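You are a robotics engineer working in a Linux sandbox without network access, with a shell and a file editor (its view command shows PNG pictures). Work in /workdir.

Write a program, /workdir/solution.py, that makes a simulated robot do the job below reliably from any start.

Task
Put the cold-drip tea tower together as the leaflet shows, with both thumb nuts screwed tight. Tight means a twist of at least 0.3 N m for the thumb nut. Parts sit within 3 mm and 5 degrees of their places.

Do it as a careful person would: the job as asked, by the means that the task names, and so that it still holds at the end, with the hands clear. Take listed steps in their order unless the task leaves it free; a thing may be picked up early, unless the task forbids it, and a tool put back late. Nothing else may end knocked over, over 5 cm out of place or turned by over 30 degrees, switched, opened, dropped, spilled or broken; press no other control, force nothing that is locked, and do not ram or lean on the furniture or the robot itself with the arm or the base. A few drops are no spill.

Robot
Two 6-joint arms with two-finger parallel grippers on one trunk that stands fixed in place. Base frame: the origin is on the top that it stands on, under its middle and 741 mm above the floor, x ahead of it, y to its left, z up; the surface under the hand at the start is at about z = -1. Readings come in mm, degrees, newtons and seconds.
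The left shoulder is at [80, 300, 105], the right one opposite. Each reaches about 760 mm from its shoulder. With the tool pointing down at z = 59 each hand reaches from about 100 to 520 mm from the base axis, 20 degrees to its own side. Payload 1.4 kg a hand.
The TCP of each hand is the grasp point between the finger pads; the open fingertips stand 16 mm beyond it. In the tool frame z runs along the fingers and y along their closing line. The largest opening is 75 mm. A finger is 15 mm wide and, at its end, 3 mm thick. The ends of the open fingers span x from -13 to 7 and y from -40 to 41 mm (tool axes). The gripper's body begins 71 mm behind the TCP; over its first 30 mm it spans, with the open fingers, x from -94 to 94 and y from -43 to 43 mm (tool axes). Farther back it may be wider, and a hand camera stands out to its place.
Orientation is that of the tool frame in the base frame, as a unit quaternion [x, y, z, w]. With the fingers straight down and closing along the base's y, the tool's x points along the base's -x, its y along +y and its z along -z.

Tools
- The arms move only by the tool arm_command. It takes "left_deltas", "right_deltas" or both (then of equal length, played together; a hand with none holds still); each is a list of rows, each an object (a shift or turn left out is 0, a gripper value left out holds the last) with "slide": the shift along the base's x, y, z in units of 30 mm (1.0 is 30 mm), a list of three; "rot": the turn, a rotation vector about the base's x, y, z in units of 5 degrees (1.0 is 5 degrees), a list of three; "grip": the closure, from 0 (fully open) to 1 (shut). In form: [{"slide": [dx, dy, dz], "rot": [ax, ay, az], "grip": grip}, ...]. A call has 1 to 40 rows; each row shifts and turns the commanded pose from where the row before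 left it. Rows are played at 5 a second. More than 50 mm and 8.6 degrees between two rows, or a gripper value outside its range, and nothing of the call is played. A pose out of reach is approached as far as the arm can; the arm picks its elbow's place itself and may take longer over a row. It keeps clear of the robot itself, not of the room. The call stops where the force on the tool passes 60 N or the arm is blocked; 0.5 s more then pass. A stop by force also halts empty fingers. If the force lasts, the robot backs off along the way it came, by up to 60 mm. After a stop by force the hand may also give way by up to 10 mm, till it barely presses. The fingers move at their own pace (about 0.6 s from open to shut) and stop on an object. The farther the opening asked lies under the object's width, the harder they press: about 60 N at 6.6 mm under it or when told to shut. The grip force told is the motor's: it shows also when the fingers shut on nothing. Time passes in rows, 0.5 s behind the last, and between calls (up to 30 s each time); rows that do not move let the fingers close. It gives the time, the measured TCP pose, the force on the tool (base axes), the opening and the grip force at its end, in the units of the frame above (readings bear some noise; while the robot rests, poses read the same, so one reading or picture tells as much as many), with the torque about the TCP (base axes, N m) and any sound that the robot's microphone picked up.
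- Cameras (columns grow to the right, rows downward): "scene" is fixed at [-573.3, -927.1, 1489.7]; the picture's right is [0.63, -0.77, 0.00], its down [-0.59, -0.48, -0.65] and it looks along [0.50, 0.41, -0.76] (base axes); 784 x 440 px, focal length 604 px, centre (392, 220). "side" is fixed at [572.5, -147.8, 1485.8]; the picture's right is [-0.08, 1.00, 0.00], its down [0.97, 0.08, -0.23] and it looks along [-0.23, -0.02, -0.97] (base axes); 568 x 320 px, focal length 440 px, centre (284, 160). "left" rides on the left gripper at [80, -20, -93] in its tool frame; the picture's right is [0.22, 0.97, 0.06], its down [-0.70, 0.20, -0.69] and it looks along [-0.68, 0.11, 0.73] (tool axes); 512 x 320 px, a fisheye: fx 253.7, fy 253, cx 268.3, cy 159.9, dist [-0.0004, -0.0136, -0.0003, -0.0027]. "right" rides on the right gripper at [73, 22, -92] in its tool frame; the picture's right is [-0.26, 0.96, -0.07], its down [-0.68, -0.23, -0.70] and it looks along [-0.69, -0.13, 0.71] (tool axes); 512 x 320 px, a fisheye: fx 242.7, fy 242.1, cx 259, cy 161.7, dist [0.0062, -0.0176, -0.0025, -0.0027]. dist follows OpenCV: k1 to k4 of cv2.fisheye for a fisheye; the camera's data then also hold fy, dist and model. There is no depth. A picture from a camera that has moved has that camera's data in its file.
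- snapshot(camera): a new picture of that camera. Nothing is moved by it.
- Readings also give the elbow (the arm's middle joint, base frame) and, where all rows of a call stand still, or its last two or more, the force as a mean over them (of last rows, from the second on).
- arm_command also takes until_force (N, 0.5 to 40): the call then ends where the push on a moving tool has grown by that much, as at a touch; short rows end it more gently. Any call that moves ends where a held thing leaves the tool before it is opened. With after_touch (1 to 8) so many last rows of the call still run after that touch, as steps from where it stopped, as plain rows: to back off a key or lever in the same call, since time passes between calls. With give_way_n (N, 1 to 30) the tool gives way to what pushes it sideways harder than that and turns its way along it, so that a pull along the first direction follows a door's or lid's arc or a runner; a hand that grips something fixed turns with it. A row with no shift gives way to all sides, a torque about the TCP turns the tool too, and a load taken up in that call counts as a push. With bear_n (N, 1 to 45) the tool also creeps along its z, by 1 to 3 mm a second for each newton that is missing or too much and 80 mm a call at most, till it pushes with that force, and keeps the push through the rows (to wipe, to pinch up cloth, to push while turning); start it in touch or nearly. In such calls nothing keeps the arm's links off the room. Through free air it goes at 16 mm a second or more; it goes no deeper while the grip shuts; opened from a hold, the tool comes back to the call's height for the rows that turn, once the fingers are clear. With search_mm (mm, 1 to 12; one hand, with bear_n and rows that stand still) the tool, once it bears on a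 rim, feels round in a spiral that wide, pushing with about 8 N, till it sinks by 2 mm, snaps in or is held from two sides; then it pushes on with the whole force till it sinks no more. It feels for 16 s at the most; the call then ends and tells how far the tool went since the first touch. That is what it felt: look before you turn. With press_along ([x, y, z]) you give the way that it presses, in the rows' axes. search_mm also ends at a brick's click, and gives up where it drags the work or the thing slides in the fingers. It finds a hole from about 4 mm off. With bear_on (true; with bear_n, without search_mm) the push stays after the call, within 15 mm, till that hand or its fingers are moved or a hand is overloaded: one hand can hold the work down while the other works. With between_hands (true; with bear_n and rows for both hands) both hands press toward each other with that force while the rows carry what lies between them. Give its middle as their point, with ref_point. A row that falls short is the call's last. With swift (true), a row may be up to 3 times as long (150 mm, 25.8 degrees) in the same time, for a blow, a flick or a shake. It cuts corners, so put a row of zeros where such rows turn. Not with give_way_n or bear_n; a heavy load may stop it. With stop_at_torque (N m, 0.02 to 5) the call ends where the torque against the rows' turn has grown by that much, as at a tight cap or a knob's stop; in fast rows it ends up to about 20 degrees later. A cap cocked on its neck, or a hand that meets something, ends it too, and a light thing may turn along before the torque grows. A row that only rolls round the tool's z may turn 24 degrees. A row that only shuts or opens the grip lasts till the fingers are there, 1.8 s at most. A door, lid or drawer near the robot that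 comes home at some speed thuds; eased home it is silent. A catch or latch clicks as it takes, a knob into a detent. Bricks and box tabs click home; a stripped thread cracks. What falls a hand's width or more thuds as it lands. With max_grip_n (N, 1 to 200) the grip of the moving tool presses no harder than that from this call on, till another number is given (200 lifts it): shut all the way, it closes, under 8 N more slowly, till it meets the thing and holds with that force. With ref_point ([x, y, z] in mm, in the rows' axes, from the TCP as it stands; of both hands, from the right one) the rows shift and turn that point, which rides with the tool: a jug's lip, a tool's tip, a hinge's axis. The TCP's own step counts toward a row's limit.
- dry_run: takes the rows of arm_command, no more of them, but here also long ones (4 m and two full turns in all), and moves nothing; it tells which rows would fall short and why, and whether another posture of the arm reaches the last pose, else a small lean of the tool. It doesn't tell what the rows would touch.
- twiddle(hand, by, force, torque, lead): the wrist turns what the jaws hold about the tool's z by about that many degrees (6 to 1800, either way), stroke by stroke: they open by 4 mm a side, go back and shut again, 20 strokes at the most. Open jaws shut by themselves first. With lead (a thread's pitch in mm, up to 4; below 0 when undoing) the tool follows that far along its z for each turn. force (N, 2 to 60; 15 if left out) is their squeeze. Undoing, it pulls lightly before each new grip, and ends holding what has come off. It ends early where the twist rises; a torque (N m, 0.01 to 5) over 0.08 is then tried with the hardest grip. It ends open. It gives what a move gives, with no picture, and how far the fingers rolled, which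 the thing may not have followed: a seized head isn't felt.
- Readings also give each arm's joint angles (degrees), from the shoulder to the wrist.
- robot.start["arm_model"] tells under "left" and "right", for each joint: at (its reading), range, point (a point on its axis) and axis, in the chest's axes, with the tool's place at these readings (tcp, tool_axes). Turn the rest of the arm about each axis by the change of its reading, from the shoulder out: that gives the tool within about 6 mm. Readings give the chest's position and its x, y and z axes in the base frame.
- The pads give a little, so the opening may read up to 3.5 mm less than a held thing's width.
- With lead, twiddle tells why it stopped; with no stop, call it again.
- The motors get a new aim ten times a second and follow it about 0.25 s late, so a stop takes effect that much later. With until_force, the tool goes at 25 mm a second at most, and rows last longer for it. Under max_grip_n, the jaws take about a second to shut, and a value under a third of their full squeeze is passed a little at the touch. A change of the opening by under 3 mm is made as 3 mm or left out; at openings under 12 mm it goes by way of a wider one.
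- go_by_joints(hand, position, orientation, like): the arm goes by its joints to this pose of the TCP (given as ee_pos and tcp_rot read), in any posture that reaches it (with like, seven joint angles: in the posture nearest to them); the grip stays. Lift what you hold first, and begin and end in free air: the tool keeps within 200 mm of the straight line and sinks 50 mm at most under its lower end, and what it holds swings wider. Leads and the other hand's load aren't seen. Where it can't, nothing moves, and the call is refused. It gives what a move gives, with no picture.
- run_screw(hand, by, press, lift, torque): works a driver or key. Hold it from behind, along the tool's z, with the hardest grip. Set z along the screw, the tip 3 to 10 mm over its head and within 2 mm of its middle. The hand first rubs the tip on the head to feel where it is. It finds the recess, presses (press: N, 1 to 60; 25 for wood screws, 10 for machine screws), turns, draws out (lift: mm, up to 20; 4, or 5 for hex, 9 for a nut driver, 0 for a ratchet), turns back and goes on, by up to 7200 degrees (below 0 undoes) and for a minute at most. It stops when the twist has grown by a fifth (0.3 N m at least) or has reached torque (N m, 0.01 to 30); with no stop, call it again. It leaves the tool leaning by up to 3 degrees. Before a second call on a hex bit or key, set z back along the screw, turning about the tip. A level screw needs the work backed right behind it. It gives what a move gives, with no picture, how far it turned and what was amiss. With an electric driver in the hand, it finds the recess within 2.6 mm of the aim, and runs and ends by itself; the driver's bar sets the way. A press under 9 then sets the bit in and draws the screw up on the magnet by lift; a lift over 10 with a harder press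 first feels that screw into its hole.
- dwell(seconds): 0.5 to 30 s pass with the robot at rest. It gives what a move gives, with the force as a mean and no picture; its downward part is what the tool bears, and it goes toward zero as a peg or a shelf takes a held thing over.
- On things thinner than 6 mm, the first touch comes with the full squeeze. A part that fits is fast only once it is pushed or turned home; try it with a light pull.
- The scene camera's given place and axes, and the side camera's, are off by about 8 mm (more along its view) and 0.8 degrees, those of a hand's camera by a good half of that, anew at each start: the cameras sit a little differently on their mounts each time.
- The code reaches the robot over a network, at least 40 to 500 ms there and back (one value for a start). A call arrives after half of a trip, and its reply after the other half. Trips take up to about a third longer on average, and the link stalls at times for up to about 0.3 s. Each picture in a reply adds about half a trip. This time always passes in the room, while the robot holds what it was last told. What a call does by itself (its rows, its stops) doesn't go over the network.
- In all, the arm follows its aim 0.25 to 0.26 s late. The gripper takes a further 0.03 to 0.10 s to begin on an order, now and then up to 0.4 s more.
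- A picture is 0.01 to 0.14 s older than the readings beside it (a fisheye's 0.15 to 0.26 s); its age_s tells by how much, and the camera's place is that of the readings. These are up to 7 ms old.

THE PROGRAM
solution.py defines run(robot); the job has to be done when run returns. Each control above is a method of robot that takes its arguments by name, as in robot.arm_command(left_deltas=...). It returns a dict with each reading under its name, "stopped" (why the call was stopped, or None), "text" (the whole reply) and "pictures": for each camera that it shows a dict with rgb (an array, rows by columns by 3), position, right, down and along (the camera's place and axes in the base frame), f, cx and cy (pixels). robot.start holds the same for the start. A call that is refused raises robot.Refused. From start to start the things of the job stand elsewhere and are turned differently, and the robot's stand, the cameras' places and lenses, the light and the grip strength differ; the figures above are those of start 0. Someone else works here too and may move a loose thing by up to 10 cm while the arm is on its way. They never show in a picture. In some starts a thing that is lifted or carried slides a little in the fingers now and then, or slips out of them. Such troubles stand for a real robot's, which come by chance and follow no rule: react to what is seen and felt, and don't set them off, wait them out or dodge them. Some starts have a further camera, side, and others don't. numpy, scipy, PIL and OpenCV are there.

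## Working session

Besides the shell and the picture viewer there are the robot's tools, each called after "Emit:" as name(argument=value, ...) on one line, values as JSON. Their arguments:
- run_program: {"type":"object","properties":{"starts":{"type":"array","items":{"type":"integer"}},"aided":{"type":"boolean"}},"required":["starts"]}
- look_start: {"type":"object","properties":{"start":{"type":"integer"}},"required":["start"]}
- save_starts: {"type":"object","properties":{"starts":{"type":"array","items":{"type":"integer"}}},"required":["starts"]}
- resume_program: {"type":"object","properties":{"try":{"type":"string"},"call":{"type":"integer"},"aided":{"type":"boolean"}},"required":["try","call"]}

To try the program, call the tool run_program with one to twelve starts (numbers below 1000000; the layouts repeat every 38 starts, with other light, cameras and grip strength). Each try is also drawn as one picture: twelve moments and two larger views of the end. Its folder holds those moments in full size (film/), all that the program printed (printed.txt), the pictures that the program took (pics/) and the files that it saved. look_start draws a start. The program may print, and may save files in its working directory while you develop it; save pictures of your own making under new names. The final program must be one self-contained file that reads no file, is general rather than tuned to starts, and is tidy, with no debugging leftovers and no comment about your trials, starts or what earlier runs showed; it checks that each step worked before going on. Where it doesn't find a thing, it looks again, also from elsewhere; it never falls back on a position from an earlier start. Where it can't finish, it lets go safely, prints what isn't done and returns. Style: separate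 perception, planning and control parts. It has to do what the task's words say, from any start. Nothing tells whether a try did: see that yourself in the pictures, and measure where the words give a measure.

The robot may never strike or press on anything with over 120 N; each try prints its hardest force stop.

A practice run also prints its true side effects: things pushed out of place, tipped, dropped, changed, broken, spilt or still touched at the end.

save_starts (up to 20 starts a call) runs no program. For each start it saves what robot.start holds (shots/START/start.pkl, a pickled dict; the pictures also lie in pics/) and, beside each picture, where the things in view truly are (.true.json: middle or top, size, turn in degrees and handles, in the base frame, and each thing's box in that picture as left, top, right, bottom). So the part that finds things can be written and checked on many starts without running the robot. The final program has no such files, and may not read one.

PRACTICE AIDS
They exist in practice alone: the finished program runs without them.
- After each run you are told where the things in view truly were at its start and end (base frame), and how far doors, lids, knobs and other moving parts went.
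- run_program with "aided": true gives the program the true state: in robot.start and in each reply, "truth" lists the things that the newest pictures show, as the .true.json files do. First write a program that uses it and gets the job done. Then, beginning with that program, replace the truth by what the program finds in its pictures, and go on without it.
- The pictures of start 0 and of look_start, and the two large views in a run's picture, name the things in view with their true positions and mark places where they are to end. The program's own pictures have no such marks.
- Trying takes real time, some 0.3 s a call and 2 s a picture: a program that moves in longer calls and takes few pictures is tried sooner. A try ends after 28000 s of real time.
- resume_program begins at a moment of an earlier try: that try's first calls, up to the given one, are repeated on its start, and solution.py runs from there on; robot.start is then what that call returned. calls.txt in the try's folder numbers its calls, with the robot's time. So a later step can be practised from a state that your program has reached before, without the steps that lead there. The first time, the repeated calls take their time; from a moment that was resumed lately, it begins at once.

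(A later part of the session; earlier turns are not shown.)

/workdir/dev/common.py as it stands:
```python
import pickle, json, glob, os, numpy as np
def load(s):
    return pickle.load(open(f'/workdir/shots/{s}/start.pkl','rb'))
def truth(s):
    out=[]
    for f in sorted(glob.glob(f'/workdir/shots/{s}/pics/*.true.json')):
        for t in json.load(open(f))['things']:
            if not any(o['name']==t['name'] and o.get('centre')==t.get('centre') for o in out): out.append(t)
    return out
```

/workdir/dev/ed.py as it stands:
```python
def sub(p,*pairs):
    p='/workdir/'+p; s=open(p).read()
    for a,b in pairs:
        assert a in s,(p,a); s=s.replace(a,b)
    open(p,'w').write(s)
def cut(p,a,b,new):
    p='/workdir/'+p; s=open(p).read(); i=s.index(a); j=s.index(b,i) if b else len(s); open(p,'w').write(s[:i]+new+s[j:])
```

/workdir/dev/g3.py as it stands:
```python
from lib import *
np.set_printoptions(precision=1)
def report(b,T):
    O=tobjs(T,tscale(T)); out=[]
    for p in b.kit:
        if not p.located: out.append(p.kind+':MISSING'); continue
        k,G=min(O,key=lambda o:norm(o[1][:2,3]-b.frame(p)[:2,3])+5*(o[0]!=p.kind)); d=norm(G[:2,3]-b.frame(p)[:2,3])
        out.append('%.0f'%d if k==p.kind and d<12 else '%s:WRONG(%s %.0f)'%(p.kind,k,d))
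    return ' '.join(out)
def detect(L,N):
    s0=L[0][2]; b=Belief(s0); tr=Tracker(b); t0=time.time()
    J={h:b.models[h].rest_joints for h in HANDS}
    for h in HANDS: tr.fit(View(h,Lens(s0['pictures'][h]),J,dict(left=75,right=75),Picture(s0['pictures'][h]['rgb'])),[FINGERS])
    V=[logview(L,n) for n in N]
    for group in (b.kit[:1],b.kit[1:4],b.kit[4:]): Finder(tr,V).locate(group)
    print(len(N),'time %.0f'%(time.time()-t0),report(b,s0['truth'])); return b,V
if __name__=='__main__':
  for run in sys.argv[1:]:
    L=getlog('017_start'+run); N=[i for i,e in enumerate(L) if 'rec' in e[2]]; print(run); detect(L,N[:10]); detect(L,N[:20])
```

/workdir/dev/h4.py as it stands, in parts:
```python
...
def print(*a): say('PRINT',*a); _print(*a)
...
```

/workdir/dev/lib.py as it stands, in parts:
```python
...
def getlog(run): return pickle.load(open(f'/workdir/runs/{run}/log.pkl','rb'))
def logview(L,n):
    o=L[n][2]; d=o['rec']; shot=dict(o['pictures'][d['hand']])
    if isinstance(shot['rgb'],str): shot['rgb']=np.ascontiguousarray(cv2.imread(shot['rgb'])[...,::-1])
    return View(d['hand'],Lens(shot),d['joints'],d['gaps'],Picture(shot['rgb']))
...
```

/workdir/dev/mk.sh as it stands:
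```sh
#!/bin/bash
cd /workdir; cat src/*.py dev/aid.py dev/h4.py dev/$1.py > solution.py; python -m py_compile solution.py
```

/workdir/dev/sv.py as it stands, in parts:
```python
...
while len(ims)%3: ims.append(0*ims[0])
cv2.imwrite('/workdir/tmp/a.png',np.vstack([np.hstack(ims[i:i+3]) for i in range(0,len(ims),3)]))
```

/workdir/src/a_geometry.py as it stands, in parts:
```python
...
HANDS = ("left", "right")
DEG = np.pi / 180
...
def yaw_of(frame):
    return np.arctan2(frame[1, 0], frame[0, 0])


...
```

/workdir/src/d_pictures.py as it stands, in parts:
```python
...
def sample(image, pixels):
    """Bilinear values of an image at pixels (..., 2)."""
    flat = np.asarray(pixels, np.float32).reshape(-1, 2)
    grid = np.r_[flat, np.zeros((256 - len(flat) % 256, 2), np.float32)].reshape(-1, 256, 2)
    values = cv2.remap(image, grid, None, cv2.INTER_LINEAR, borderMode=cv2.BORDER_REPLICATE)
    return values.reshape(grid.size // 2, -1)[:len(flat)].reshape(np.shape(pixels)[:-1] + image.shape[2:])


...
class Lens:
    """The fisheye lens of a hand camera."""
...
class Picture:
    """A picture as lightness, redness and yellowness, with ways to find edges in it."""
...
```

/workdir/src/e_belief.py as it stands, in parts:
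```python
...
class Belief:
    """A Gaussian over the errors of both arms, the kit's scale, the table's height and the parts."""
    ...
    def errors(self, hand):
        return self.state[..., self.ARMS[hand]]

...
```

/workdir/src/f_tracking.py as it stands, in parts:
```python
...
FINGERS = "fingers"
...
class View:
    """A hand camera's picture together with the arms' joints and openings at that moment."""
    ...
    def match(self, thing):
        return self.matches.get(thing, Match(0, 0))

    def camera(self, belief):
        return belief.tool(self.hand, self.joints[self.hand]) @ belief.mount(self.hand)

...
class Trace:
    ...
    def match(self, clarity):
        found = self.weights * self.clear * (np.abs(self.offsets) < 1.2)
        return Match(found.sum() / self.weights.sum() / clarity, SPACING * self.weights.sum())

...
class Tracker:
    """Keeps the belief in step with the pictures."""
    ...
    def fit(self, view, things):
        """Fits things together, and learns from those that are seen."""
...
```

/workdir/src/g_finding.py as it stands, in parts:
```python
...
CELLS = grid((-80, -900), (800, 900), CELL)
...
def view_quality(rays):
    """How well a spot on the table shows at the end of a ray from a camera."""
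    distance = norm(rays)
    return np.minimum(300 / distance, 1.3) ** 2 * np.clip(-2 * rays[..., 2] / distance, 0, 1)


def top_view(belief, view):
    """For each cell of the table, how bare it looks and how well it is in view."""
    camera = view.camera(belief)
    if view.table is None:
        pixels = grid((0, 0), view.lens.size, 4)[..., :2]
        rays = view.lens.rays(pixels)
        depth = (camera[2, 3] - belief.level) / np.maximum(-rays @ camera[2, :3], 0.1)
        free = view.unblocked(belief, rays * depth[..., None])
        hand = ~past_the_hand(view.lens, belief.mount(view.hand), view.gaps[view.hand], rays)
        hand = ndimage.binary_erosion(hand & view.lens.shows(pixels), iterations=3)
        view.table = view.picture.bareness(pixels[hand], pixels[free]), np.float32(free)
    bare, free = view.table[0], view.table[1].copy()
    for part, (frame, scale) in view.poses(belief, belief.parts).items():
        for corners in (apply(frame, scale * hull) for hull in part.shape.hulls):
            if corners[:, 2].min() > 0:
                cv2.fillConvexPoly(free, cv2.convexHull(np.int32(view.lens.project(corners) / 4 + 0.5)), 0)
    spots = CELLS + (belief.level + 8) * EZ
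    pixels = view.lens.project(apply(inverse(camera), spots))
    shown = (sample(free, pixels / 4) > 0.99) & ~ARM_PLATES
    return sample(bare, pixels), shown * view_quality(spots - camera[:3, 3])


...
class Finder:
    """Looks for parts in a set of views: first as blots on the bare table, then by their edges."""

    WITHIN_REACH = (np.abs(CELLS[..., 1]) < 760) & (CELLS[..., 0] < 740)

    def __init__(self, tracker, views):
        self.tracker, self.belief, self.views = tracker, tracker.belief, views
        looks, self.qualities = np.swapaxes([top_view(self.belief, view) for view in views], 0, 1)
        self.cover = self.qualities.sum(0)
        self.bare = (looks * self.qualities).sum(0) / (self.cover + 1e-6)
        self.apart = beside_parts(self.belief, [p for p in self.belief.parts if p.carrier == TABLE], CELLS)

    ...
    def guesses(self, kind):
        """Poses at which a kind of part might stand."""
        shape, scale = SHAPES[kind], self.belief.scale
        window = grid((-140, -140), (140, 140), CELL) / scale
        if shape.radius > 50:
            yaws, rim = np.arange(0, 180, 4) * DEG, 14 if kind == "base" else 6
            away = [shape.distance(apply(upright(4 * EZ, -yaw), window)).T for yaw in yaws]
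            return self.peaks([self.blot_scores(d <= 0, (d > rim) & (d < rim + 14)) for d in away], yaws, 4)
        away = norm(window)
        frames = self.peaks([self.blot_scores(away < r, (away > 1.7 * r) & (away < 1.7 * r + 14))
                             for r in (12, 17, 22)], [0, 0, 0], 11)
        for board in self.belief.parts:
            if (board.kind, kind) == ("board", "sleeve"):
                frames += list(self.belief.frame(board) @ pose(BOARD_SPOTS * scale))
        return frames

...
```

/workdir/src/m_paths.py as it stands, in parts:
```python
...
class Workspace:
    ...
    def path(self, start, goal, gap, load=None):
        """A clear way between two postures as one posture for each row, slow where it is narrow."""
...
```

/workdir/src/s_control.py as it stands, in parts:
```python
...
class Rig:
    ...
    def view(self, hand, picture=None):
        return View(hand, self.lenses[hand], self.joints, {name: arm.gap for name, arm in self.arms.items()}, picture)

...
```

```bash
cd /workdir/dev && python - <<'E'
from ed import *
sub('src/g_finding.py',
('''    """For each cell of the table, how bare it looks and how well it is in view."""''','''    """For each cell of the table: how bare it looks, how well it is in view, and whether no part hides it."""'''),
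('''    bare, free = view.table[0], view.table[1].copy()
''','''    (bare, free), open_sight = view.table, np.ones_like(view.table[1])
'''),
('cv2.fillConvexPoly(free,','cv2.fillConvexPoly(open_sight,'),
('''    return sample(bare, pixels), shown * view_quality(spots - camera[:3, 3])
''','''    return sample(bare, pixels), shown * view_quality(spots - camera[:3, 3]), sample(open_sight, pixels / 4) > 0.99
'''),
('''        looks, self.qualities = np.swapaxes([top_view(self.belief, view) for view in views], 0, 1)
        self.cover = self.qualities.sum(0)
        self.bare = (looks * self.qualities).sum(0) / (self.cover + 1e-6)
''','''        looks, self.qualities, open_sight = np.swapaxes([top_view(self.belief, view) for view in views], 0, 1)
        self.cover = (self.qualities * open_sight).sum(0)
        self.bare = (looks * self.qualities * open_sight).sum(0) / (self.cover + 1e-6)
'''))
E
cat > g4.py <<'E'
from g3 import *
for run in sys.argv[1:]:
    L=getlog(run); N=[i for i,e in enumerate(L) if 'rec' in e[2]]; print(run); detect(L,N[:28])
E
python g4.py 022_start0 022_start1; ./mk.sh e3
```

```text
022_start0
28 time 28 base:MISSING shelf:MISSING shelf:MISSING 4 5 5 5 4 4 5 carafe:MISSING 4 4
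022_start1
28 time 24 1 1 1 0 1 2 2 1 2 2 1 2 2
```

```bash
cd /workdir/dev && cat > g5.py <<'E'
from g3 import *
L=getlog(sys.argv[1]); N=[i for i,e in enumerate(L) if 'rec' in e[2]]
_t=Finder.try_at
def ta(s,p,f):
    r=_t(s,p,f)
    if p.kind in('base','shelf'): print(p.kind,f[:3,3],'%.0f'%(yaw_of(f)/DEG),'%.2f'%r,[(i,'%.2f/%d'%v.match(p)) for i,v in enumerate(s.views) if v.match(p).length]); [v.matches.clear() for v in s.views]
    return r
Finder.try_at=ta
print([(t['name'],t['centre'],t['yaw']) for t in L[0][2]['truth'] if 'base' in t['name'] or 'shelf' in t['name']])
b,V=detect(L,N[:int(sys.argv[2])])
f=Finder(Tracker(b),V); cv2.imwrite('/workdir/tmp/a.png',cv2.resize(np.uint8(np.clip(f.bare*150,0,255)).swapaxes(0,1)[::-1,::-1],None,fx=2.5,fy=2.5))
E
python g5.py 022_start0 28
```

```text
[('marble tower base', [214.0, -149.0, 120.0], -172.0), ('walnut shelf', [172.0, 94.0, 5.0], -54.0), ('walnut shelf', [324.0, 52.0, 5.0], 91.0)]
base [ -80. -240.   -3.] 88 0.15 [(25, '0.16/691')]
base [172.  60.  -3.] 108 0.15 [(25, '0.15/654')]
base [ -80. -688.   -3.] 80 0.06 [(19, '0.06/573')]
base [ -80. -148.   -3.] 88 0.32 [(25, '0.34/487')]
shelf [ -80. -592.   -3.] 88 0.23 [(19, '0.24/432')]
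shelf [348. 248.  -3.] 176 0.24 [(22, '0.26/476')]
shelf [ 176. -500.   -3.] 176 0.25 [(26, '0.26/586')]
shelf [-68. 432.  -3.] 4 0.33 [(13, '0.35/403')]
28 time 26 base:MISSING shelf:MISSING shelf:MISSING 4 5 5 5 4 4 5 carafe:MISSING 4 4
```

View /workdir/tmp/a.png

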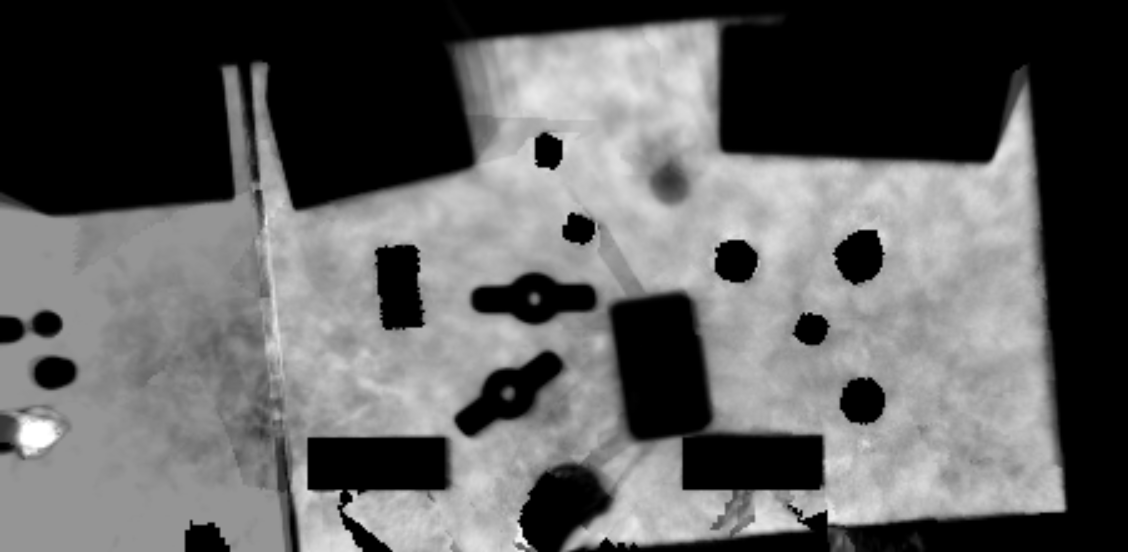

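```bash
cd /workdir/dev && cat > g6.py <<'E'
from g3 import *
L=getlog(sys.argv[1]); N=[i for i,e in enumerate(L) if 'rec' in e[2]][:28]
s0=L[0][2]; b=Belief(s0); tr=Tracker(b)
J={h:b.models[h].rest_joints for h in HANDS}
for h in HANDS: tr.fit(View(h,Lens(s0['pictures'][h]),J,dict(left=75,right=75),Picture(s0['pictures'][h]['rgb'])),[FINGERS])
V=[logview(L,n) for n in N]
f=Finder(tr,V); print(np.isnan(f.bare).sum(),np.nanmin(f.bare),np.nanmax(f.bare), [int(np.isnan(v.table[0]).sum()) for v in V])
print([g[:3,3] for g in f.guesses('base')])
cv2.imwrite('/workdir/tmp/a.png',cv2.resize(np.uint8(np.clip(f.bare*150,0,255)).swapaxes(0,1)[::-1,::-1],None,fx=2.,fy=2.))
print(b.errors('left')[18:24],b.errors('right')[18:24])
E
python g6.py 022_start0
```

```text
0 0.0 1.907937356953012 [0, 0, 0, 0, 0, 0, 0, 0, 0, 0, 0, 0, 0, 0, 0, 0, 0, 0, 0, 0, 0, 0, 0, 0, 0, 0, 0, 0]
[array([ -80., -240.,   -3.]), array([172.,  60.,  -3.]), array([ -80., -688.,   -3.]), array([ -80., -148.,   -3.])]
[ 4.2  1.1 -2.7  0.  -0.  -0. ] [ 7.1  1.3 -8.6 -0.  -0.  -0. ]
```

View /workdir/tmp/a.png

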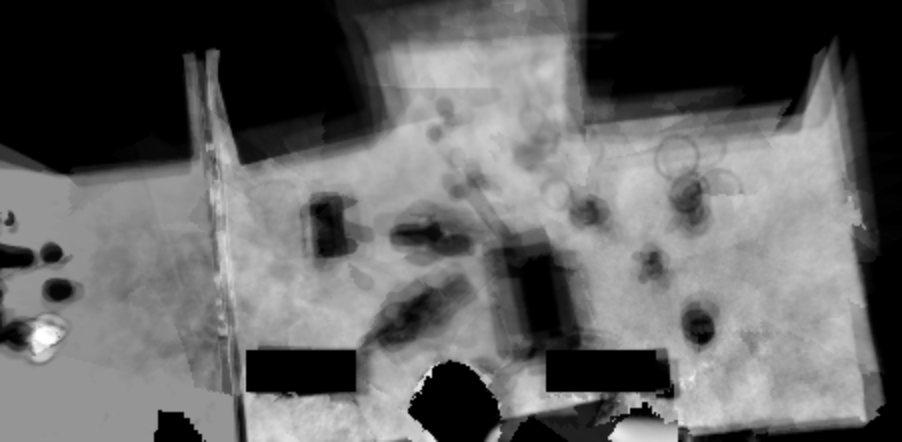

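```bash
cd /workdir/dev && python - <<'E'
from ed import *
sub('src/g_finding.py',
('(np.abs(CELLS[..., 1]) < 760) & (CELLS[..., 0] < 740)','(np.abs(CELLS[..., 1]) < 760) & (np.abs(CELLS[..., 0] - 370) < 370)'),
('for d in away], yaws, 4)','for d in away], yaws, 6)'))
E
python g4.py 022_start0 022_start16 022_start19; ./mk.sh e3; python - <<'E'
import sys; sys.path.insert(0,'/workdir/dev')
from common import truth
import numpy as np
P=np.array([t['centre'] for s in range(38) for t in truth(s) if any(k in t['name'] for k in('nut','sleeve','lid','beaker','carafe','press','shelf','base'))]); print(P.min(0),P.max(0))
E
```

```text
022_start0
28 time 28 3 3 1 2 2 2 3 2 2 2 carafe:MISSING 1 2
022_start16
28 time 28 1 0 1 1 1 2 2 3 2 1 2 3 1
022_start19
28 time 30 1 1 1 1 2 1 1 1 2 2 1 2 0
[  35. -620.   -4.] [636. 658. 125.]
```

Emit:
run_program(starts=[0,1,16,19], aided=true)

```text
start 0: the program ran to its end; ended at 861 s after 383 calls; force stops 0; side effects: the hand isn't clear of drip base; picture: runs/023_start0/film.png
truly, at the start (base frame, mm): marble tower base middle [214.0, -149.0, 120.0], turned -172.0 degrees; glass carafe middle [506.0, -166.0, 44.0], turned -103.0 degrees; walnut shelf middle [172.0, 94.0, 5.0], turned -54.0 degrees; walnut shelf middle [324.0, 52.0, 5.0], turned 91.0 degrees; short glass beaker middle [383.0, -272.0, 33.0], turned 17.0 degrees; tall glass beaker middle [388.0, -471.0, 47.0], turned 129.0 degrees; leaf press middle [274.0, -392.0, 33.0], turned -44.0 degrees; walnut lid middle [159.0, -473.0, 15.0], turned -26.0 degrees; brass sleeve middle [300.0, 281.0, 51.0], turned -92.0 degrees; brass sleeve middle [366.0, 278.0, 51.0], turned 131.0 degrees; thumb nut middle [556.0, 27.0, 11.0], turned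 133.0 degrees; thumb nut middle [436.0, -20.0, 11.0], turned -104.0 degrees; peg board middle [344.0, 267.0, 13.0], turned -85.0 degrees; tea leaf carton middle [596.0, 313.0, 62.0], turned -76.0 degrees; leaflet middle [656.0, -470.0, 136.0], turned -92.0 degrees; ribbon carton middle [577.0, 693.0, 54.0], turned -85.0 degrees
truly, at the end (base frame, mm): marble tower base middle [214.0, -150.0, 120.0], turned -172.0 degrees; glass carafe middle [213.0, -149.0, 60.0], turned -136.0 degrees; walnut shelf middle [214.0, -150.0, 125.0], turned 8.0 degrees; walnut shelf middle [214.0, -149.0, 220.0], turned 9.0 degrees; short glass beaker middle [214.0, -150.0, 148.0], turned 77.0 degrees; tall glass beaker middle [388.0, -471.0, 47.0], turned 129.0 degrees; leaf press middle [215.0, -149.0, 168.0], turned 92.0 degrees; walnut lid middle [159.0, -473.0, 15.0], turned -26.0 degrees; brass sleeve middle [289.0, -138.0, 172.0], turned -110.0 degrees; brass sleeve middle [140.0, -161.0, 172.0], turned -6.0 degrees; thumb nut middle [556.0, 27.0, 11.0], turned 133.0 degrees; thumb nut middle [289.0, -139.0, 245.0], turned -161.0 degrees
first thumb nut: the hand met something near the post
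first thumb nut: the hand met something near the post
first thumb nut: the hand met something near the post
first thumb nut: the hand met something near the post
first thumb nut: the hand met something near the post
first thumb nut: the right arm was stopped on its way: None
first thumb nut: the hand met something near the post
se trouble
  File "solution.py", line 2415, in carry_out
    self.screw(step, attempt)
    ~~~~~~~~~~^^^^^^^^^^^^^^^
  File "solution.py", line 2380, in screw
    self.handler.take_post(plan[0], 30)
    ~~~~~~~~~~~~~~~~~~~~~~^^^^^^^^^^^^^
  File "solution.py", line 2167, in take_post
    raise Trouble("the hand met something near the post")
<run_path>.Trouble: the hand met something near the post

start 1: the program ran to its end; ended at 1414 s after 758 calls; force stops 0; side effects: none; picture: runs/023_start1/film.png
truly, at the start (base frame, mm): marble tower base middle [262.0, -67.0, 115.0], turned -21.0 degrees; glass carafe middle [403.0, -258.0, 39.0], turned -67.0 degrees; walnut shelf middle [220.0, 162.0, 1.0], turned 36.0 degrees; walnut shelf middle [365.0, 197.0, 1.0], turned -88.0 degrees; short glass beaker middle [468.0, -138.0, 28.0], turned 105.0 degrees; tall glass beaker middle [149.0, -235.0, 42.0], turned -99.0 degrees; leaf press middle [301.0, -315.0, 28.0], turned -162.0 degrees; walnut lid middle [382.0, -470.0, 10.0], turned 74.0 degrees; brass sleeve middle [299.0, 314.0, 46.0], turned 60.0 degrees; brass sleeve middle [355.0, 328.0, 46.0], turned -54.0 degrees; thumb nut middle [468.0, 120.0, 6.0], turned 4.0 degrees; thumb nut middle [286.0, 57.0, 6.0], turned 111.0 degrees; peg board middle [337.0, 333.0, 9.0], turned -79.0 degrees; leaflet middle [645.0, -344.0, 128.0], turned -93.0 degrees; tea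 leaf carton middle [623.0, 415.0, 61.0], turned -91.0 degrees
truly, at the end (base frame, mm): marble tower base middle [263.0, -65.0, 115.0], turned -23.0 degrees; glass carafe middle [263.0, -65.0, 58.0], turned -21.0 degrees; walnut shelf middle [264.0, -64.0, 120.0], turned -23.0 degrees; walnut shelf middle [262.0, -65.0, 214.0], turned 157.0 degrees; short glass beaker middle [264.0, -64.0, 143.0], turned 135.0 degrees; tall glass beaker middle [263.0, -65.0, 252.0], turned -77.0 degrees; leaf press middle [265.0, -62.0, 163.0], turned -140.0 degrees; walnut lid middle [263.0, -66.0, 308.0], turned 171.0 degrees; brass sleeve middle [333.0, -95.0, 167.0], turned -48.0 degrees; brass sleeve middle [193.0, -35.0, 167.0], turned -173.0 degrees; thumb nut middle [194.0, -35.0, 232.0], turned -32.0 degrees; thumb nut middle [333.0, -95.0, 232.0], turned 161.0 degrees

start 16: the program ran to its end; ended at 1457 s after 822 calls; force stops 0; side effects: none; picture: runs/023_start16/film.png
truly, at the start (base frame, mm): marble tower base middle [192.0, -54.0, 105.0], turned -165.0 degrees; glass carafe middle [441.0, -152.0, 35.0], turned -48.0 degrees; walnut shelf middle [233.0, 157.0, -1.0], turned -87.0 degrees; walnut shelf middle [379.0, 179.0, -1.0], turned -54.0 degrees; short glass beaker middle [346.0, -211.0, 25.0], turned 108.0 degrees; tall glass beaker middle [232.0, -266.0, 38.0], turned 177.0 degrees; leaf press middle [472.0, -339.0, 25.0], turned -97.0 degrees; walnut lid middle [398.0, -428.0, 8.0], turned 108.0 degrees; brass sleeve middle [325.0, 308.0, 41.0], turned -6.0 degrees; brass sleeve middle [391.0, 315.0, 41.0], turned -113.0 degrees; thumb nut middle [478.0, 313.0, 4.0], turned 121.0 degrees; thumb nut middle [389.0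, 2.0, 4.0], turned 20.0 degrees; peg board middle [364.0, 326.0, 7.0], turned -88.0 degrees; leaflet middle [625.0, -407.0, 125.0], turned -83.0 degrees; tea leaf carton middle [639.0, 367.0, 63.0], turned -82.0 degrees
truly, at the end (base frame, mm): marble tower base middle [200.0, -36.0, 105.0], turned -176.0 degrees; glass carafe middle [200.0, -36.0, 50.0], turned -37.0 degrees; walnut shelf middle [201.0, -35.0, 109.0], turned -176.0 degrees; walnut shelf middle [201.0, -36.0, 197.0], turned 4.0 degrees; short glass beaker middle [200.0, -36.0, 131.0], turned 120.0 degrees; tall glass beaker middle [201.0, -36.0, 232.0], turned -164.0 degrees; leaf press middle [200.0, -35.0, 150.0], turned -17.0 degrees; walnut lid middle [200.0, -36.0, 283.0], turned 173.0 degrees; brass sleeve middle [131.0, -41.0, 153.0], turned -91.0 degrees; brass sleeve middle [270.0, -30.0, 153.0], turned -158.0 degrees; thumb nut middle [130.0, -41.0, 213.0], turned -169.0 degrees; thumb nut middle [270.0, -31.0, 213.0], turned -130.0 degrees

start 19: the program ran to its end; ended at 3364 s after 2466 calls; force stops 0; side effects: none; picture: runs/023_start19/film.png
truly, at the start (base frame, mm): marble tower base middle [517.0, 13.0, 125.0], turned -163.0 degrees; glass carafe middle [207.0, 31.0, 45.0], turned 28.0 degrees; walnut shelf middle [219.0, 214.0, 4.0], turned -5.0 degrees; walnut shelf middle [423.0, 214.0, 4.0], turned -112.0 degrees; short glass beaker middle [344.0, -459.0, 33.0], turned -136.0 degrees; tall glass beaker middle [261.0, -69.0, 48.0], turned 27.0 degrees; leaf press middle [275.0, -439.0, 33.0], turned 150.0 degrees; walnut lid middle [375.0, -288.0, 14.0], turned -114.0 degrees; brass sleeve middle [305.0, 401.0, 52.0], turned -24.0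 degrees; brass sleeve middle [402.0, 403.0, 52.0], turned -102.0 degrees; thumb nut middle [537.0, 343.0, 10.0], turned -136.0 degrees; thumb nut middle [291.0, 47.0, 10.0], turned -70.0 degrees; peg board middle [350.0, 399.0, 13.0], turned -76.0 degrees; leaflet middle [563.0, -415.0, 131.0], turned -98.0 degrees; tea leaf carton middle [694.0, 412.0, 62.0], turned -98.0 degrees
truly, at the end (base frame, mm): marble tower base middle [402.0, 21.0, 125.0], turned -163.0 degrees; glass carafe middle [403.0, 22.0, 62.0], turned 59.0 degrees; walnut shelf middle [403.0, 22.0, 130.0], turned 18.0 degrees; walnut shelf middle [403.0, 22.0, 231.0], turned -163.0 degrees; short glass beaker middle [403.0, 22.0, 155.0], turned -52.0 degrees; tall glass beaker middle [403.0, 23.0, 270.0], turned 32.0 degrees; leaf press middle [403.0, 23.0, 176.0], turned -58.0 degrees; walnut lid middle [402.0, 22.0, 330.0], turned 145.0 degrees; brass sleeve middle [325.0, -2.0, 181.0], turned -137.0 degrees; brass sleeve middle [480.0, 45.0, 181.0], turned -138.0 degrees; thumb nut middle [479.0, 45.0, 249.0], turned 55.0 degrees; thumb nut middle [326.0, -2.0, 249.0], turned -166.0 degrees
second thumb nut: the nut does not get tight
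lid: the lid does not go in
lid: the lid does not go in
lid: the lid does not go in
lid: the lid does not go in
lid: the lid does not go in
lid: the lid is not where it was
```

```bash
cd /workdir; grep -n "STEP\|PRINT\|^real\|!!" runs/023_start1/notes.txt | cut -c1-200; grep -n "turn_" runs/023_start1/notes.txt | cut -c1-150
```

```text
18:STEP carafe t125 cpu44
31:STEP lower shelf t210 cpu53
47:STEP short beaker t275 cpu59
59:STEP leaf press t325 cpu64
72:STEP first sleeve t371 cpu69
86:STEP second sleeve t427 cpu74
100:STEP upper shelf t481 cpu78
113:STEP first thumb nut t528 cpu81
171:  !! 451 arm_command stopped in row 11 (right hand): the torque grew by the amount asked; the commanded pose is now the measured one ['stopped in row 11 (right hand): the torque grew by the amount
177:STEP second thumb nut t910 cpu99
239:  !! 677 arm_command stopped in row 8 (left hand): the torque grew by the amount asked; the commanded pose is now the measured one ['stopped in row 8 (left hand): the torque grew by the amount ask
245:STEP tall beaker t1306 cpu115
258:STEP lid t1358 cpu121
270:real 4557.3706266880035
129:   turn_freely True h7.5 gap26.7 9 | 66
131:   turn_freely True h7.2 gap27.3 7 | 326
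133:   turn_freely True h6.8 gap26.7 8 | 226
135:   turn_freely True h6.5 gap25.4 9 | 124
137:   turn_freely True h6.1 gap25.4 9 | 32
139:   turn_freely True h5.8 gap26.5 3 | 294
141:   turn_freely True h5.4 gap27.0 6 | 195
143:   turn_freely True h5.1 gap27.0 10 | 94
145:   turn_freely True h4.8 gap25.4 4 | 349
147:   turn_freely True h4.4 gap25.4 7 | 257
149:   turn_freely True h4.1 gap26.5 9 | 159
151:   turn_freely True h3.8 gap27.3 7 | 59
153:   turn_freely True h3.4 gap27.0 7 | 318
155:   turn_freely True h3.1 gap25.4 8 | 214
157:   turn_freely True h2.7 gap25.4 8 | 123
159:   turn_freely True h2.4 gap25.4 7 | 32
161:   turn_freely True h2.1 gap26.5 3 | 294
163:   turn_freely True h1.8 gap27.3 4 | 194
165:   turn_freely True h1.4 gap27.0 9 | 93
167:   turn_freely True h1.1 gap25.4 9 | 349
169:   turn_freely True h0.7 gap25.4 9 | 257
172:   turn_freely False h0.4 gap25.4 -11 | 204
174:   turn_with_feeling True h0.2 gap25.4 27 25 9 -6 19 43 36 64 65 | 184
193:   turn_freely True h7.7 gap25.4 8 | 228 184
195:   turn_freely True h7.4 gap25.4 6 | 138 184
197:   turn_freely True h7.1 gap25.4 10 | 47 184
199:   turn_freely True h6.8 gap25.4 5 | 317 184
201:   turn_freely True h6.5 gap25.4 7 | 227 184
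203:   turn_freely True h6.1 gap25.4 7 | 136 184
205:   turn_freely True h5.8 gap25.7 5 | 47 184
207:   turn_freely True h5.5 gap25.4 5 | 318 184
209:   turn_freely True h5.2 gap25.4 -2 | 227 184
211:   turn_freely True h4.9 gap25.4 9 | 137 184
213:   turn_freely True h4.6 gap25.4 7 | 47 184
215:   turn_freely True h4.2 gap25.4 10 | 317 184
217:   turn_freely True h3.9 gap25.7 6 | 228 184
219:   turn_freely True h3.6 gap25.4 9 | 138 184
221:   turn_freely True h3.2 gap25.4 13 | 47 184
223:   turn_freely True h2.9 gap25.4 6 | 318 184
225:   turn_freely True h2.6 gap25.4 7 | 228 184
227:   turn_freely True h2.2 gap25.4 3 | 139 185
229:   turn_freely True h1.9 gap25.4 6 | 49 185
231:   turn_freely True h1.6 gap25.4 7 | 318 185
233:   turn_freely True h1.3 gap25.4 11 | 229 185
235:   turn_freely True h0.9 gap25.4 9 | 139 185
237:   turn_freely True h0.7 gap25.4 8 | 49 185
240:   turn_freely False h0.5 gap25.4 -12 | 6 185
242:   turn_with_feeling True h0.3 gap25.4 9 21 49 56 56 | 351 184
```

View /workdir/runs/023_start1/film.png

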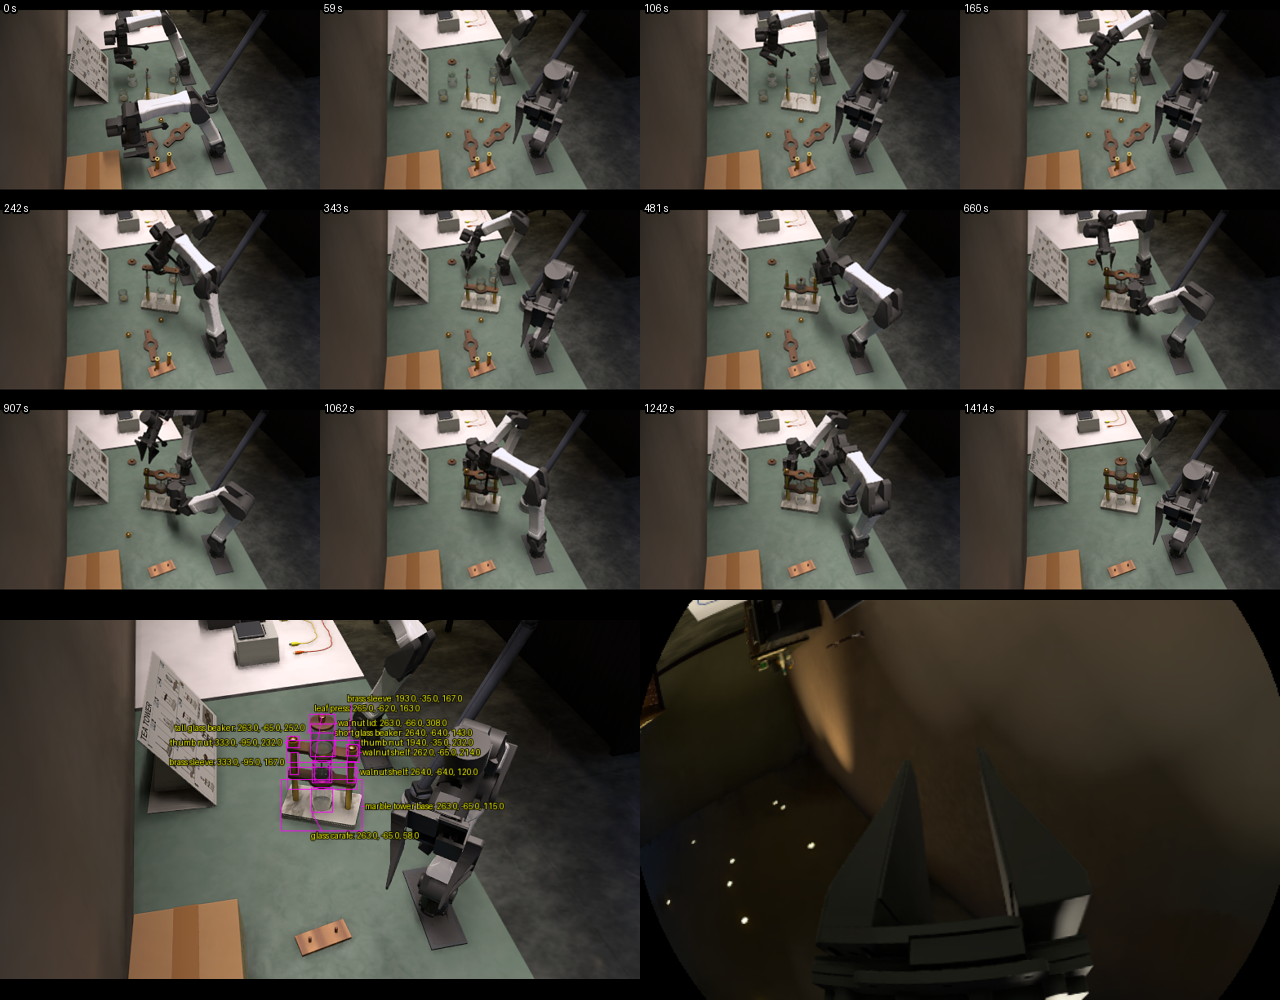

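```bash
cd /workdir && grep "^real" runs/023*/notes.txt; cd dev; cat > rt.py <<'E'
import sys,os,re,glob,time
for d in sys.argv[1:]:
    T=open(d+'/notes.txt').read(); S=re.findall(r'CHECKPOINT (\d+) (\d+)\nSTEP (.*) t(\d+) cpu(\d+)',T); t0=os.path.getmtime(sorted(glob.glob(d+'/rgb/*'))[0]); print(d,time.strftime('%H:%M:%S',time.gmtime(t0)))
    prev=(0,0,0,t0,'survey')
    for k,n,name,t,c in S:
        m=os.path.getmtime(d+'/ck_%s.pkl'%k); print('  %-18s calls %4d robot %4d cpu %3d real %5d'%(prev[4],int(n)-prev[0],int(t)-prev[1],int(c)-prev[2],m-prev[3])); prev=(int(n),int(t),int(c),m,name)
    print('  last real',os.path.getmtime(d+'/log.pkl')-prev[3])
E
python rt.py ../runs/023*; df -h /workdir | tail -1; du -sh ../runs/023*
```

```text
runs/023_start0/notes.txt:real 1015.5604145526886
runs/023_start1/notes.txt:real 4557.3706266880035
runs/023_start16/notes.txt:real 3466.7461421489716
runs/023_start19/notes.txt:real 8481.810628175735
../runs/023_start0 17:08:27
  survey             calls   45 robot  174 cpu  41 real   140
  carafe             calls   24 robot   78 cpu   4 real    68
  lower shelf        calls   51 robot   84 cpu   7 real   103
  short beaker       calls   35 robot   69 cpu   9 real    80
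  leaf press         calls   26 robot   60 cpu   4 real    75
  first sleeve       calls   57 robot   97 cpu   9 real   146
  second sleeve      calls   32 robot   63 cpu   5 real   108
  upper shelf        calls   43 robot   79 cpu   8 real   103
  last real 168.3758087158203
../runs/023_start1 17:08:26
  survey             calls   39 robot  125 cpu  44 real   121
  carafe             calls   34 robot   85 cpu   9 real    81
  lower shelf        calls   38 robot   65 cpu   6 real    77
  short beaker       calls   26 robot   50 cpu   5 real    57
  leaf press         calls   26 robot   46 cpu   5 real    57
  first sleeve       calls   32 robot   56 cpu   5 real   101
  second sleeve      calls   33 robot   54 cpu   4 real    94
  upper shelf        calls   32 robot   47 cpu   3 real    66
  first thumb nut    calls  211 robot  382 cpu  18 real  1739
  second thumb nut   calls  221 robot  396 cpu  16 real  2021
  tall beaker        calls   33 robot   52 cpu   6 real    65
  last real 52.66698145866394
../runs/023_start16 17:08:25
  survey             calls   43 robot  130 cpu  42 real   120
  carafe             calls   46 robot   97 cpu   8 real    92
  lower shelf        calls   85 robot  111 cpu  10 real   138
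  short beaker       calls   32 robot   51 cpu   7 real    67
  leaf press         calls   24 robot   45 cpu   3 real    54
  first sleeve       calls   33 robot   62 cpu   8 real    95
  second sleeve      calls   31 robot   56 cpu   9 real    93
  upper shelf        calls   25 robot   40 cpu   3 real    51
  first thumb nut    calls  252 robot  412 cpu  20 real  1398
  second thumb nut   calls  190 robot  346 cpu  15 real  1225
  tall beaker        calls   35 robot   58 cpu   4 real    63
  last real 45.499950885772705
../runs/023_start19 17:08:25
  survey             calls   37 robot  118 cpu  39 real   106
  carafe             calls   60 robot   95 cpu   8 real   105
  lower shelf        calls   53 robot  103 cpu  22 real   121
  short beaker       calls   24 robot   44 cpu   5 real    54
  leaf press         calls   27 robot   46 cpu   3 real    62
  first sleeve       calls   33 robot   56 cpu   5 real    78
  second sleeve      calls   33 robot   52 cpu   6 real    96
  upper shelf        calls   29 robot   52 cpu   6 real    73
  first thumb nut    calls  185 robot  344 cpu  24 real  1458
  second thumb nut   calls  478 robot  698 cpu  56 real  2612
  tall beaker        calls   49 robot   72 cpu   8 real    83
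  last real 3608.9810388088226
/dev/vda        252G  3.7G   78G   5% /
63M	../runs/023_start0
95M	../runs/023_start1
104M	../runs/023_start16
212M	../runs/023_start19
```

```bash
cd /workdir && sed -n '/STEP first thumb/,$p' runs/023_start0/notes.txt | grep -v "^  File\|^    \|^Trace" | cut -c1-260 | head -70
```

```text
STEP first thumb nut t704 cpu87
pick right tilt 35 cost 1.9 
  look 316 r t713 gap48.0 [-4.3 -0.4  0.6]  | nut 105%/177 [-235.4  -94.4   -0.9] lean 0.1 err[ 1.7 -0.9 -1.7]
  look 319 r t718 gap48.0 [-3.2 -2.0  1.6]  | nut 80%/212 [-235.0  -95.8   -0.9] lean 0.1 err[ 1.1  0.4 -1.6] | base 117% err[ 2.9 -2.7 -1.2]
  look 321 r t722 gap48.0 [-4.7 -3.1 -0.7]  | nut 71%/228 [-235.3  -96.0   -0.8] lean 0.1 err[ 1.4  0.7 -1.5]
  look 328 r t732 gap25.5 [-2.0 -0.1 -2.6]  | nut 54%/145 [-233.7  -95.8   33.2] lean 0.7 err[ 0.9  1.2 -1.1]
  look 330 r t738 gap25.5 [2.3 1.6 3.1]  | nut 98%/150 [-74.2  -0.3 273.4] lean 0.1 err[ 2.6 -1.9 -1.3] tilt1 | base 57% err[ 2.6 -2.8 -1.2]
  look 335 r t746 gap25.5 [-1.5 -0.6 -4.4]  | nut 84%/148 [-74.6   0.0 241.1] lean 0.1 err[ 2.9 -1.3 -1.0] tilt1 | base 72% err[ 2.6 -2.9 -1.2]
  look 337 r t750 gap25.5 [1.0 0.1 0.6]  | nut 108%/148 [-75.4  -0.1 233.2] lean 0.1 err[ 2.8 -1.1 -0.9] tilt1
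  look 339 r t753 gap25.5 [1.5 2.4 4.6]  | nut 107%/148 [-75.4  -0.4 231.6] lean 0.4 err[ 2.6 -1.3 -0.5]
  look 342 r t759 gap42.5 [-1.6 -1.5 -5.8]  | nut 86%/231 [-75.0  -0.3 231.6] lean 0.8 err[ 2.1 -1.1 -0.5]
  look 346 r t782 gap38.5 [-0.8  0.9 -0.3]  | base 108%/534 [0.0 0.0 0.0] lean 0.0 err[ 2.0 -2.1 -1.2] | base 108% err[ 2.0 -2.1 -1.2]
  !! 347 arm_command stopped in row 6 (right hand): the force on the tool changed by as much as was asked (hand on the robot's body); the commanded pose now lies on the row's line, as far along as the tool got ["stopped in row 6 (right hand): the force on the 
PRINT first thumb nut: the hand met something near the post
  look 351 r t792 gap38.5 [ 1.9 -3.0  1.2]  | base 110%/586 [0.0 0.0 0.0] lean 0.0 err[ 2.6 -1.5 -1.2] | base 110% err[ 2.6 -1.5 -1.2]
  look 353 r t796 gap38.5 [-4.9 -0.4  3.5]  | base 112%/532 [0.0 0.0 0.0] lean 0.0 err[ 2.7 -1.2 -1.1] | base 112% err[ 2.7 -1.2 -1.1]
  !! 354 arm_command stopped in row 5 (right hand): the force on the tool changed by as much as was asked (hand on the robot's body); the commanded pose now lies on the row's line, as far along as the tool got ["stopped in row 5 (right hand): the force on the 
PRINT first thumb nut: the hand met something near the post
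  look 358 r t807 gap38.5 [-4.5  1.5 -1.0]  | base 107%/583 [0.0 0.0 0.0] lean 0.0 err[ 2.3 -1.5 -1.0] | base 107% err[ 2.3 -1.5 -1.0]
  look 360 r t810 gap38.5 [-8.5  1.2  2.0]  | base 111%/486 [0.0 0.0 0.0] lean 0.0 err[ 2.9 -1.3 -1.0] | base 111% err[ 2.9 -1.3 -1.0]
  !! 361 arm_command stopped in row 4 (right hand): the force on the tool changed by as much as was asked (hand on the robot's body); the commanded pose now lies on the row's line, as far along as the tool got ["stopped in row 4 (right hand): the force on the 
PRINT first thumb nut: the hand met something near the post
  look 365 r t821 gap38.5 [-3.2  1.1  0.2]  | base 110%/594 [0.0 0.0 0.0] lean 0.0 err[ 2.6 -1.4 -1.0] | base 110% err[ 2.6 -1.4 -1.0]
  look 367 r t825 gap38.5 [-4.5  0.3  0.9]  | base 111%/524 [0.0 0.0 0.0] lean 0.0 err[ 2.6 -1.1 -1.0] | base 111% err[ 2.6 -1.1 -1.0]
  !! 368 arm_command stopped in row 4 (right hand): the force on the tool changed by as much as was asked (hand on the robot's body); the commanded pose now lies on the row's line, as far along as the tool got ["stopped in row 4 (right hand): the force on the 
PRINT first thumb nut: the hand met something near the post
  look 372 r t836 gap38.5 [-2.7  0.9 -0.9]  | base 106%/557 [0.0 0.0 0.0] lean 0.0 err[ 1.7 -1.0 -0.9] | base 106% err[ 1.7 -1.0 -0.9]
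  !! 373 arm_command stopped in row 7 (right hand): the force on the tool changed by as much as was asked (hand on the robot's body); the commanded pose now lies on the row's line, as far along as the tool got ["stopped in row 7 (right hand): the force on the 
PRINT first thumb nut: the hand met something near the post
  !! 376 arm_command None []
PRINT first thumb nut: the right arm was stopped on its way: None
  look 380 r t854 gap38.5 [ 1.3 -2.6  1.1]  | base 109%/605 [0.0 0.0 0.0] lean 0.0 err[ 1.8 -1.2 -0.9] | base 109% err[ 1.8 -1.2 -0.9]
  look 382 r t858 gap38.5 [-4.0  0.8 -1.1]  | base 110%/499 [0.0 0.0 0.0] lean 0.0 err[ 2.4 -1.3 -0.9] | base 110% err[ 2.4 -1.3 -0.9]
  !! 383 arm_command stopped in row 4 (right hand): the force on the tool changed by as much as was asked (hand on the robot's body); the commanded pose now lies on the row's line, as far along as the tool got ["stopped in row 4 (right hand): the force on the 
PRINT first thumb nut: the hand met something near the post
<run_path>.Trouble: the hand met something near the post

real 1015.5604145526886
```

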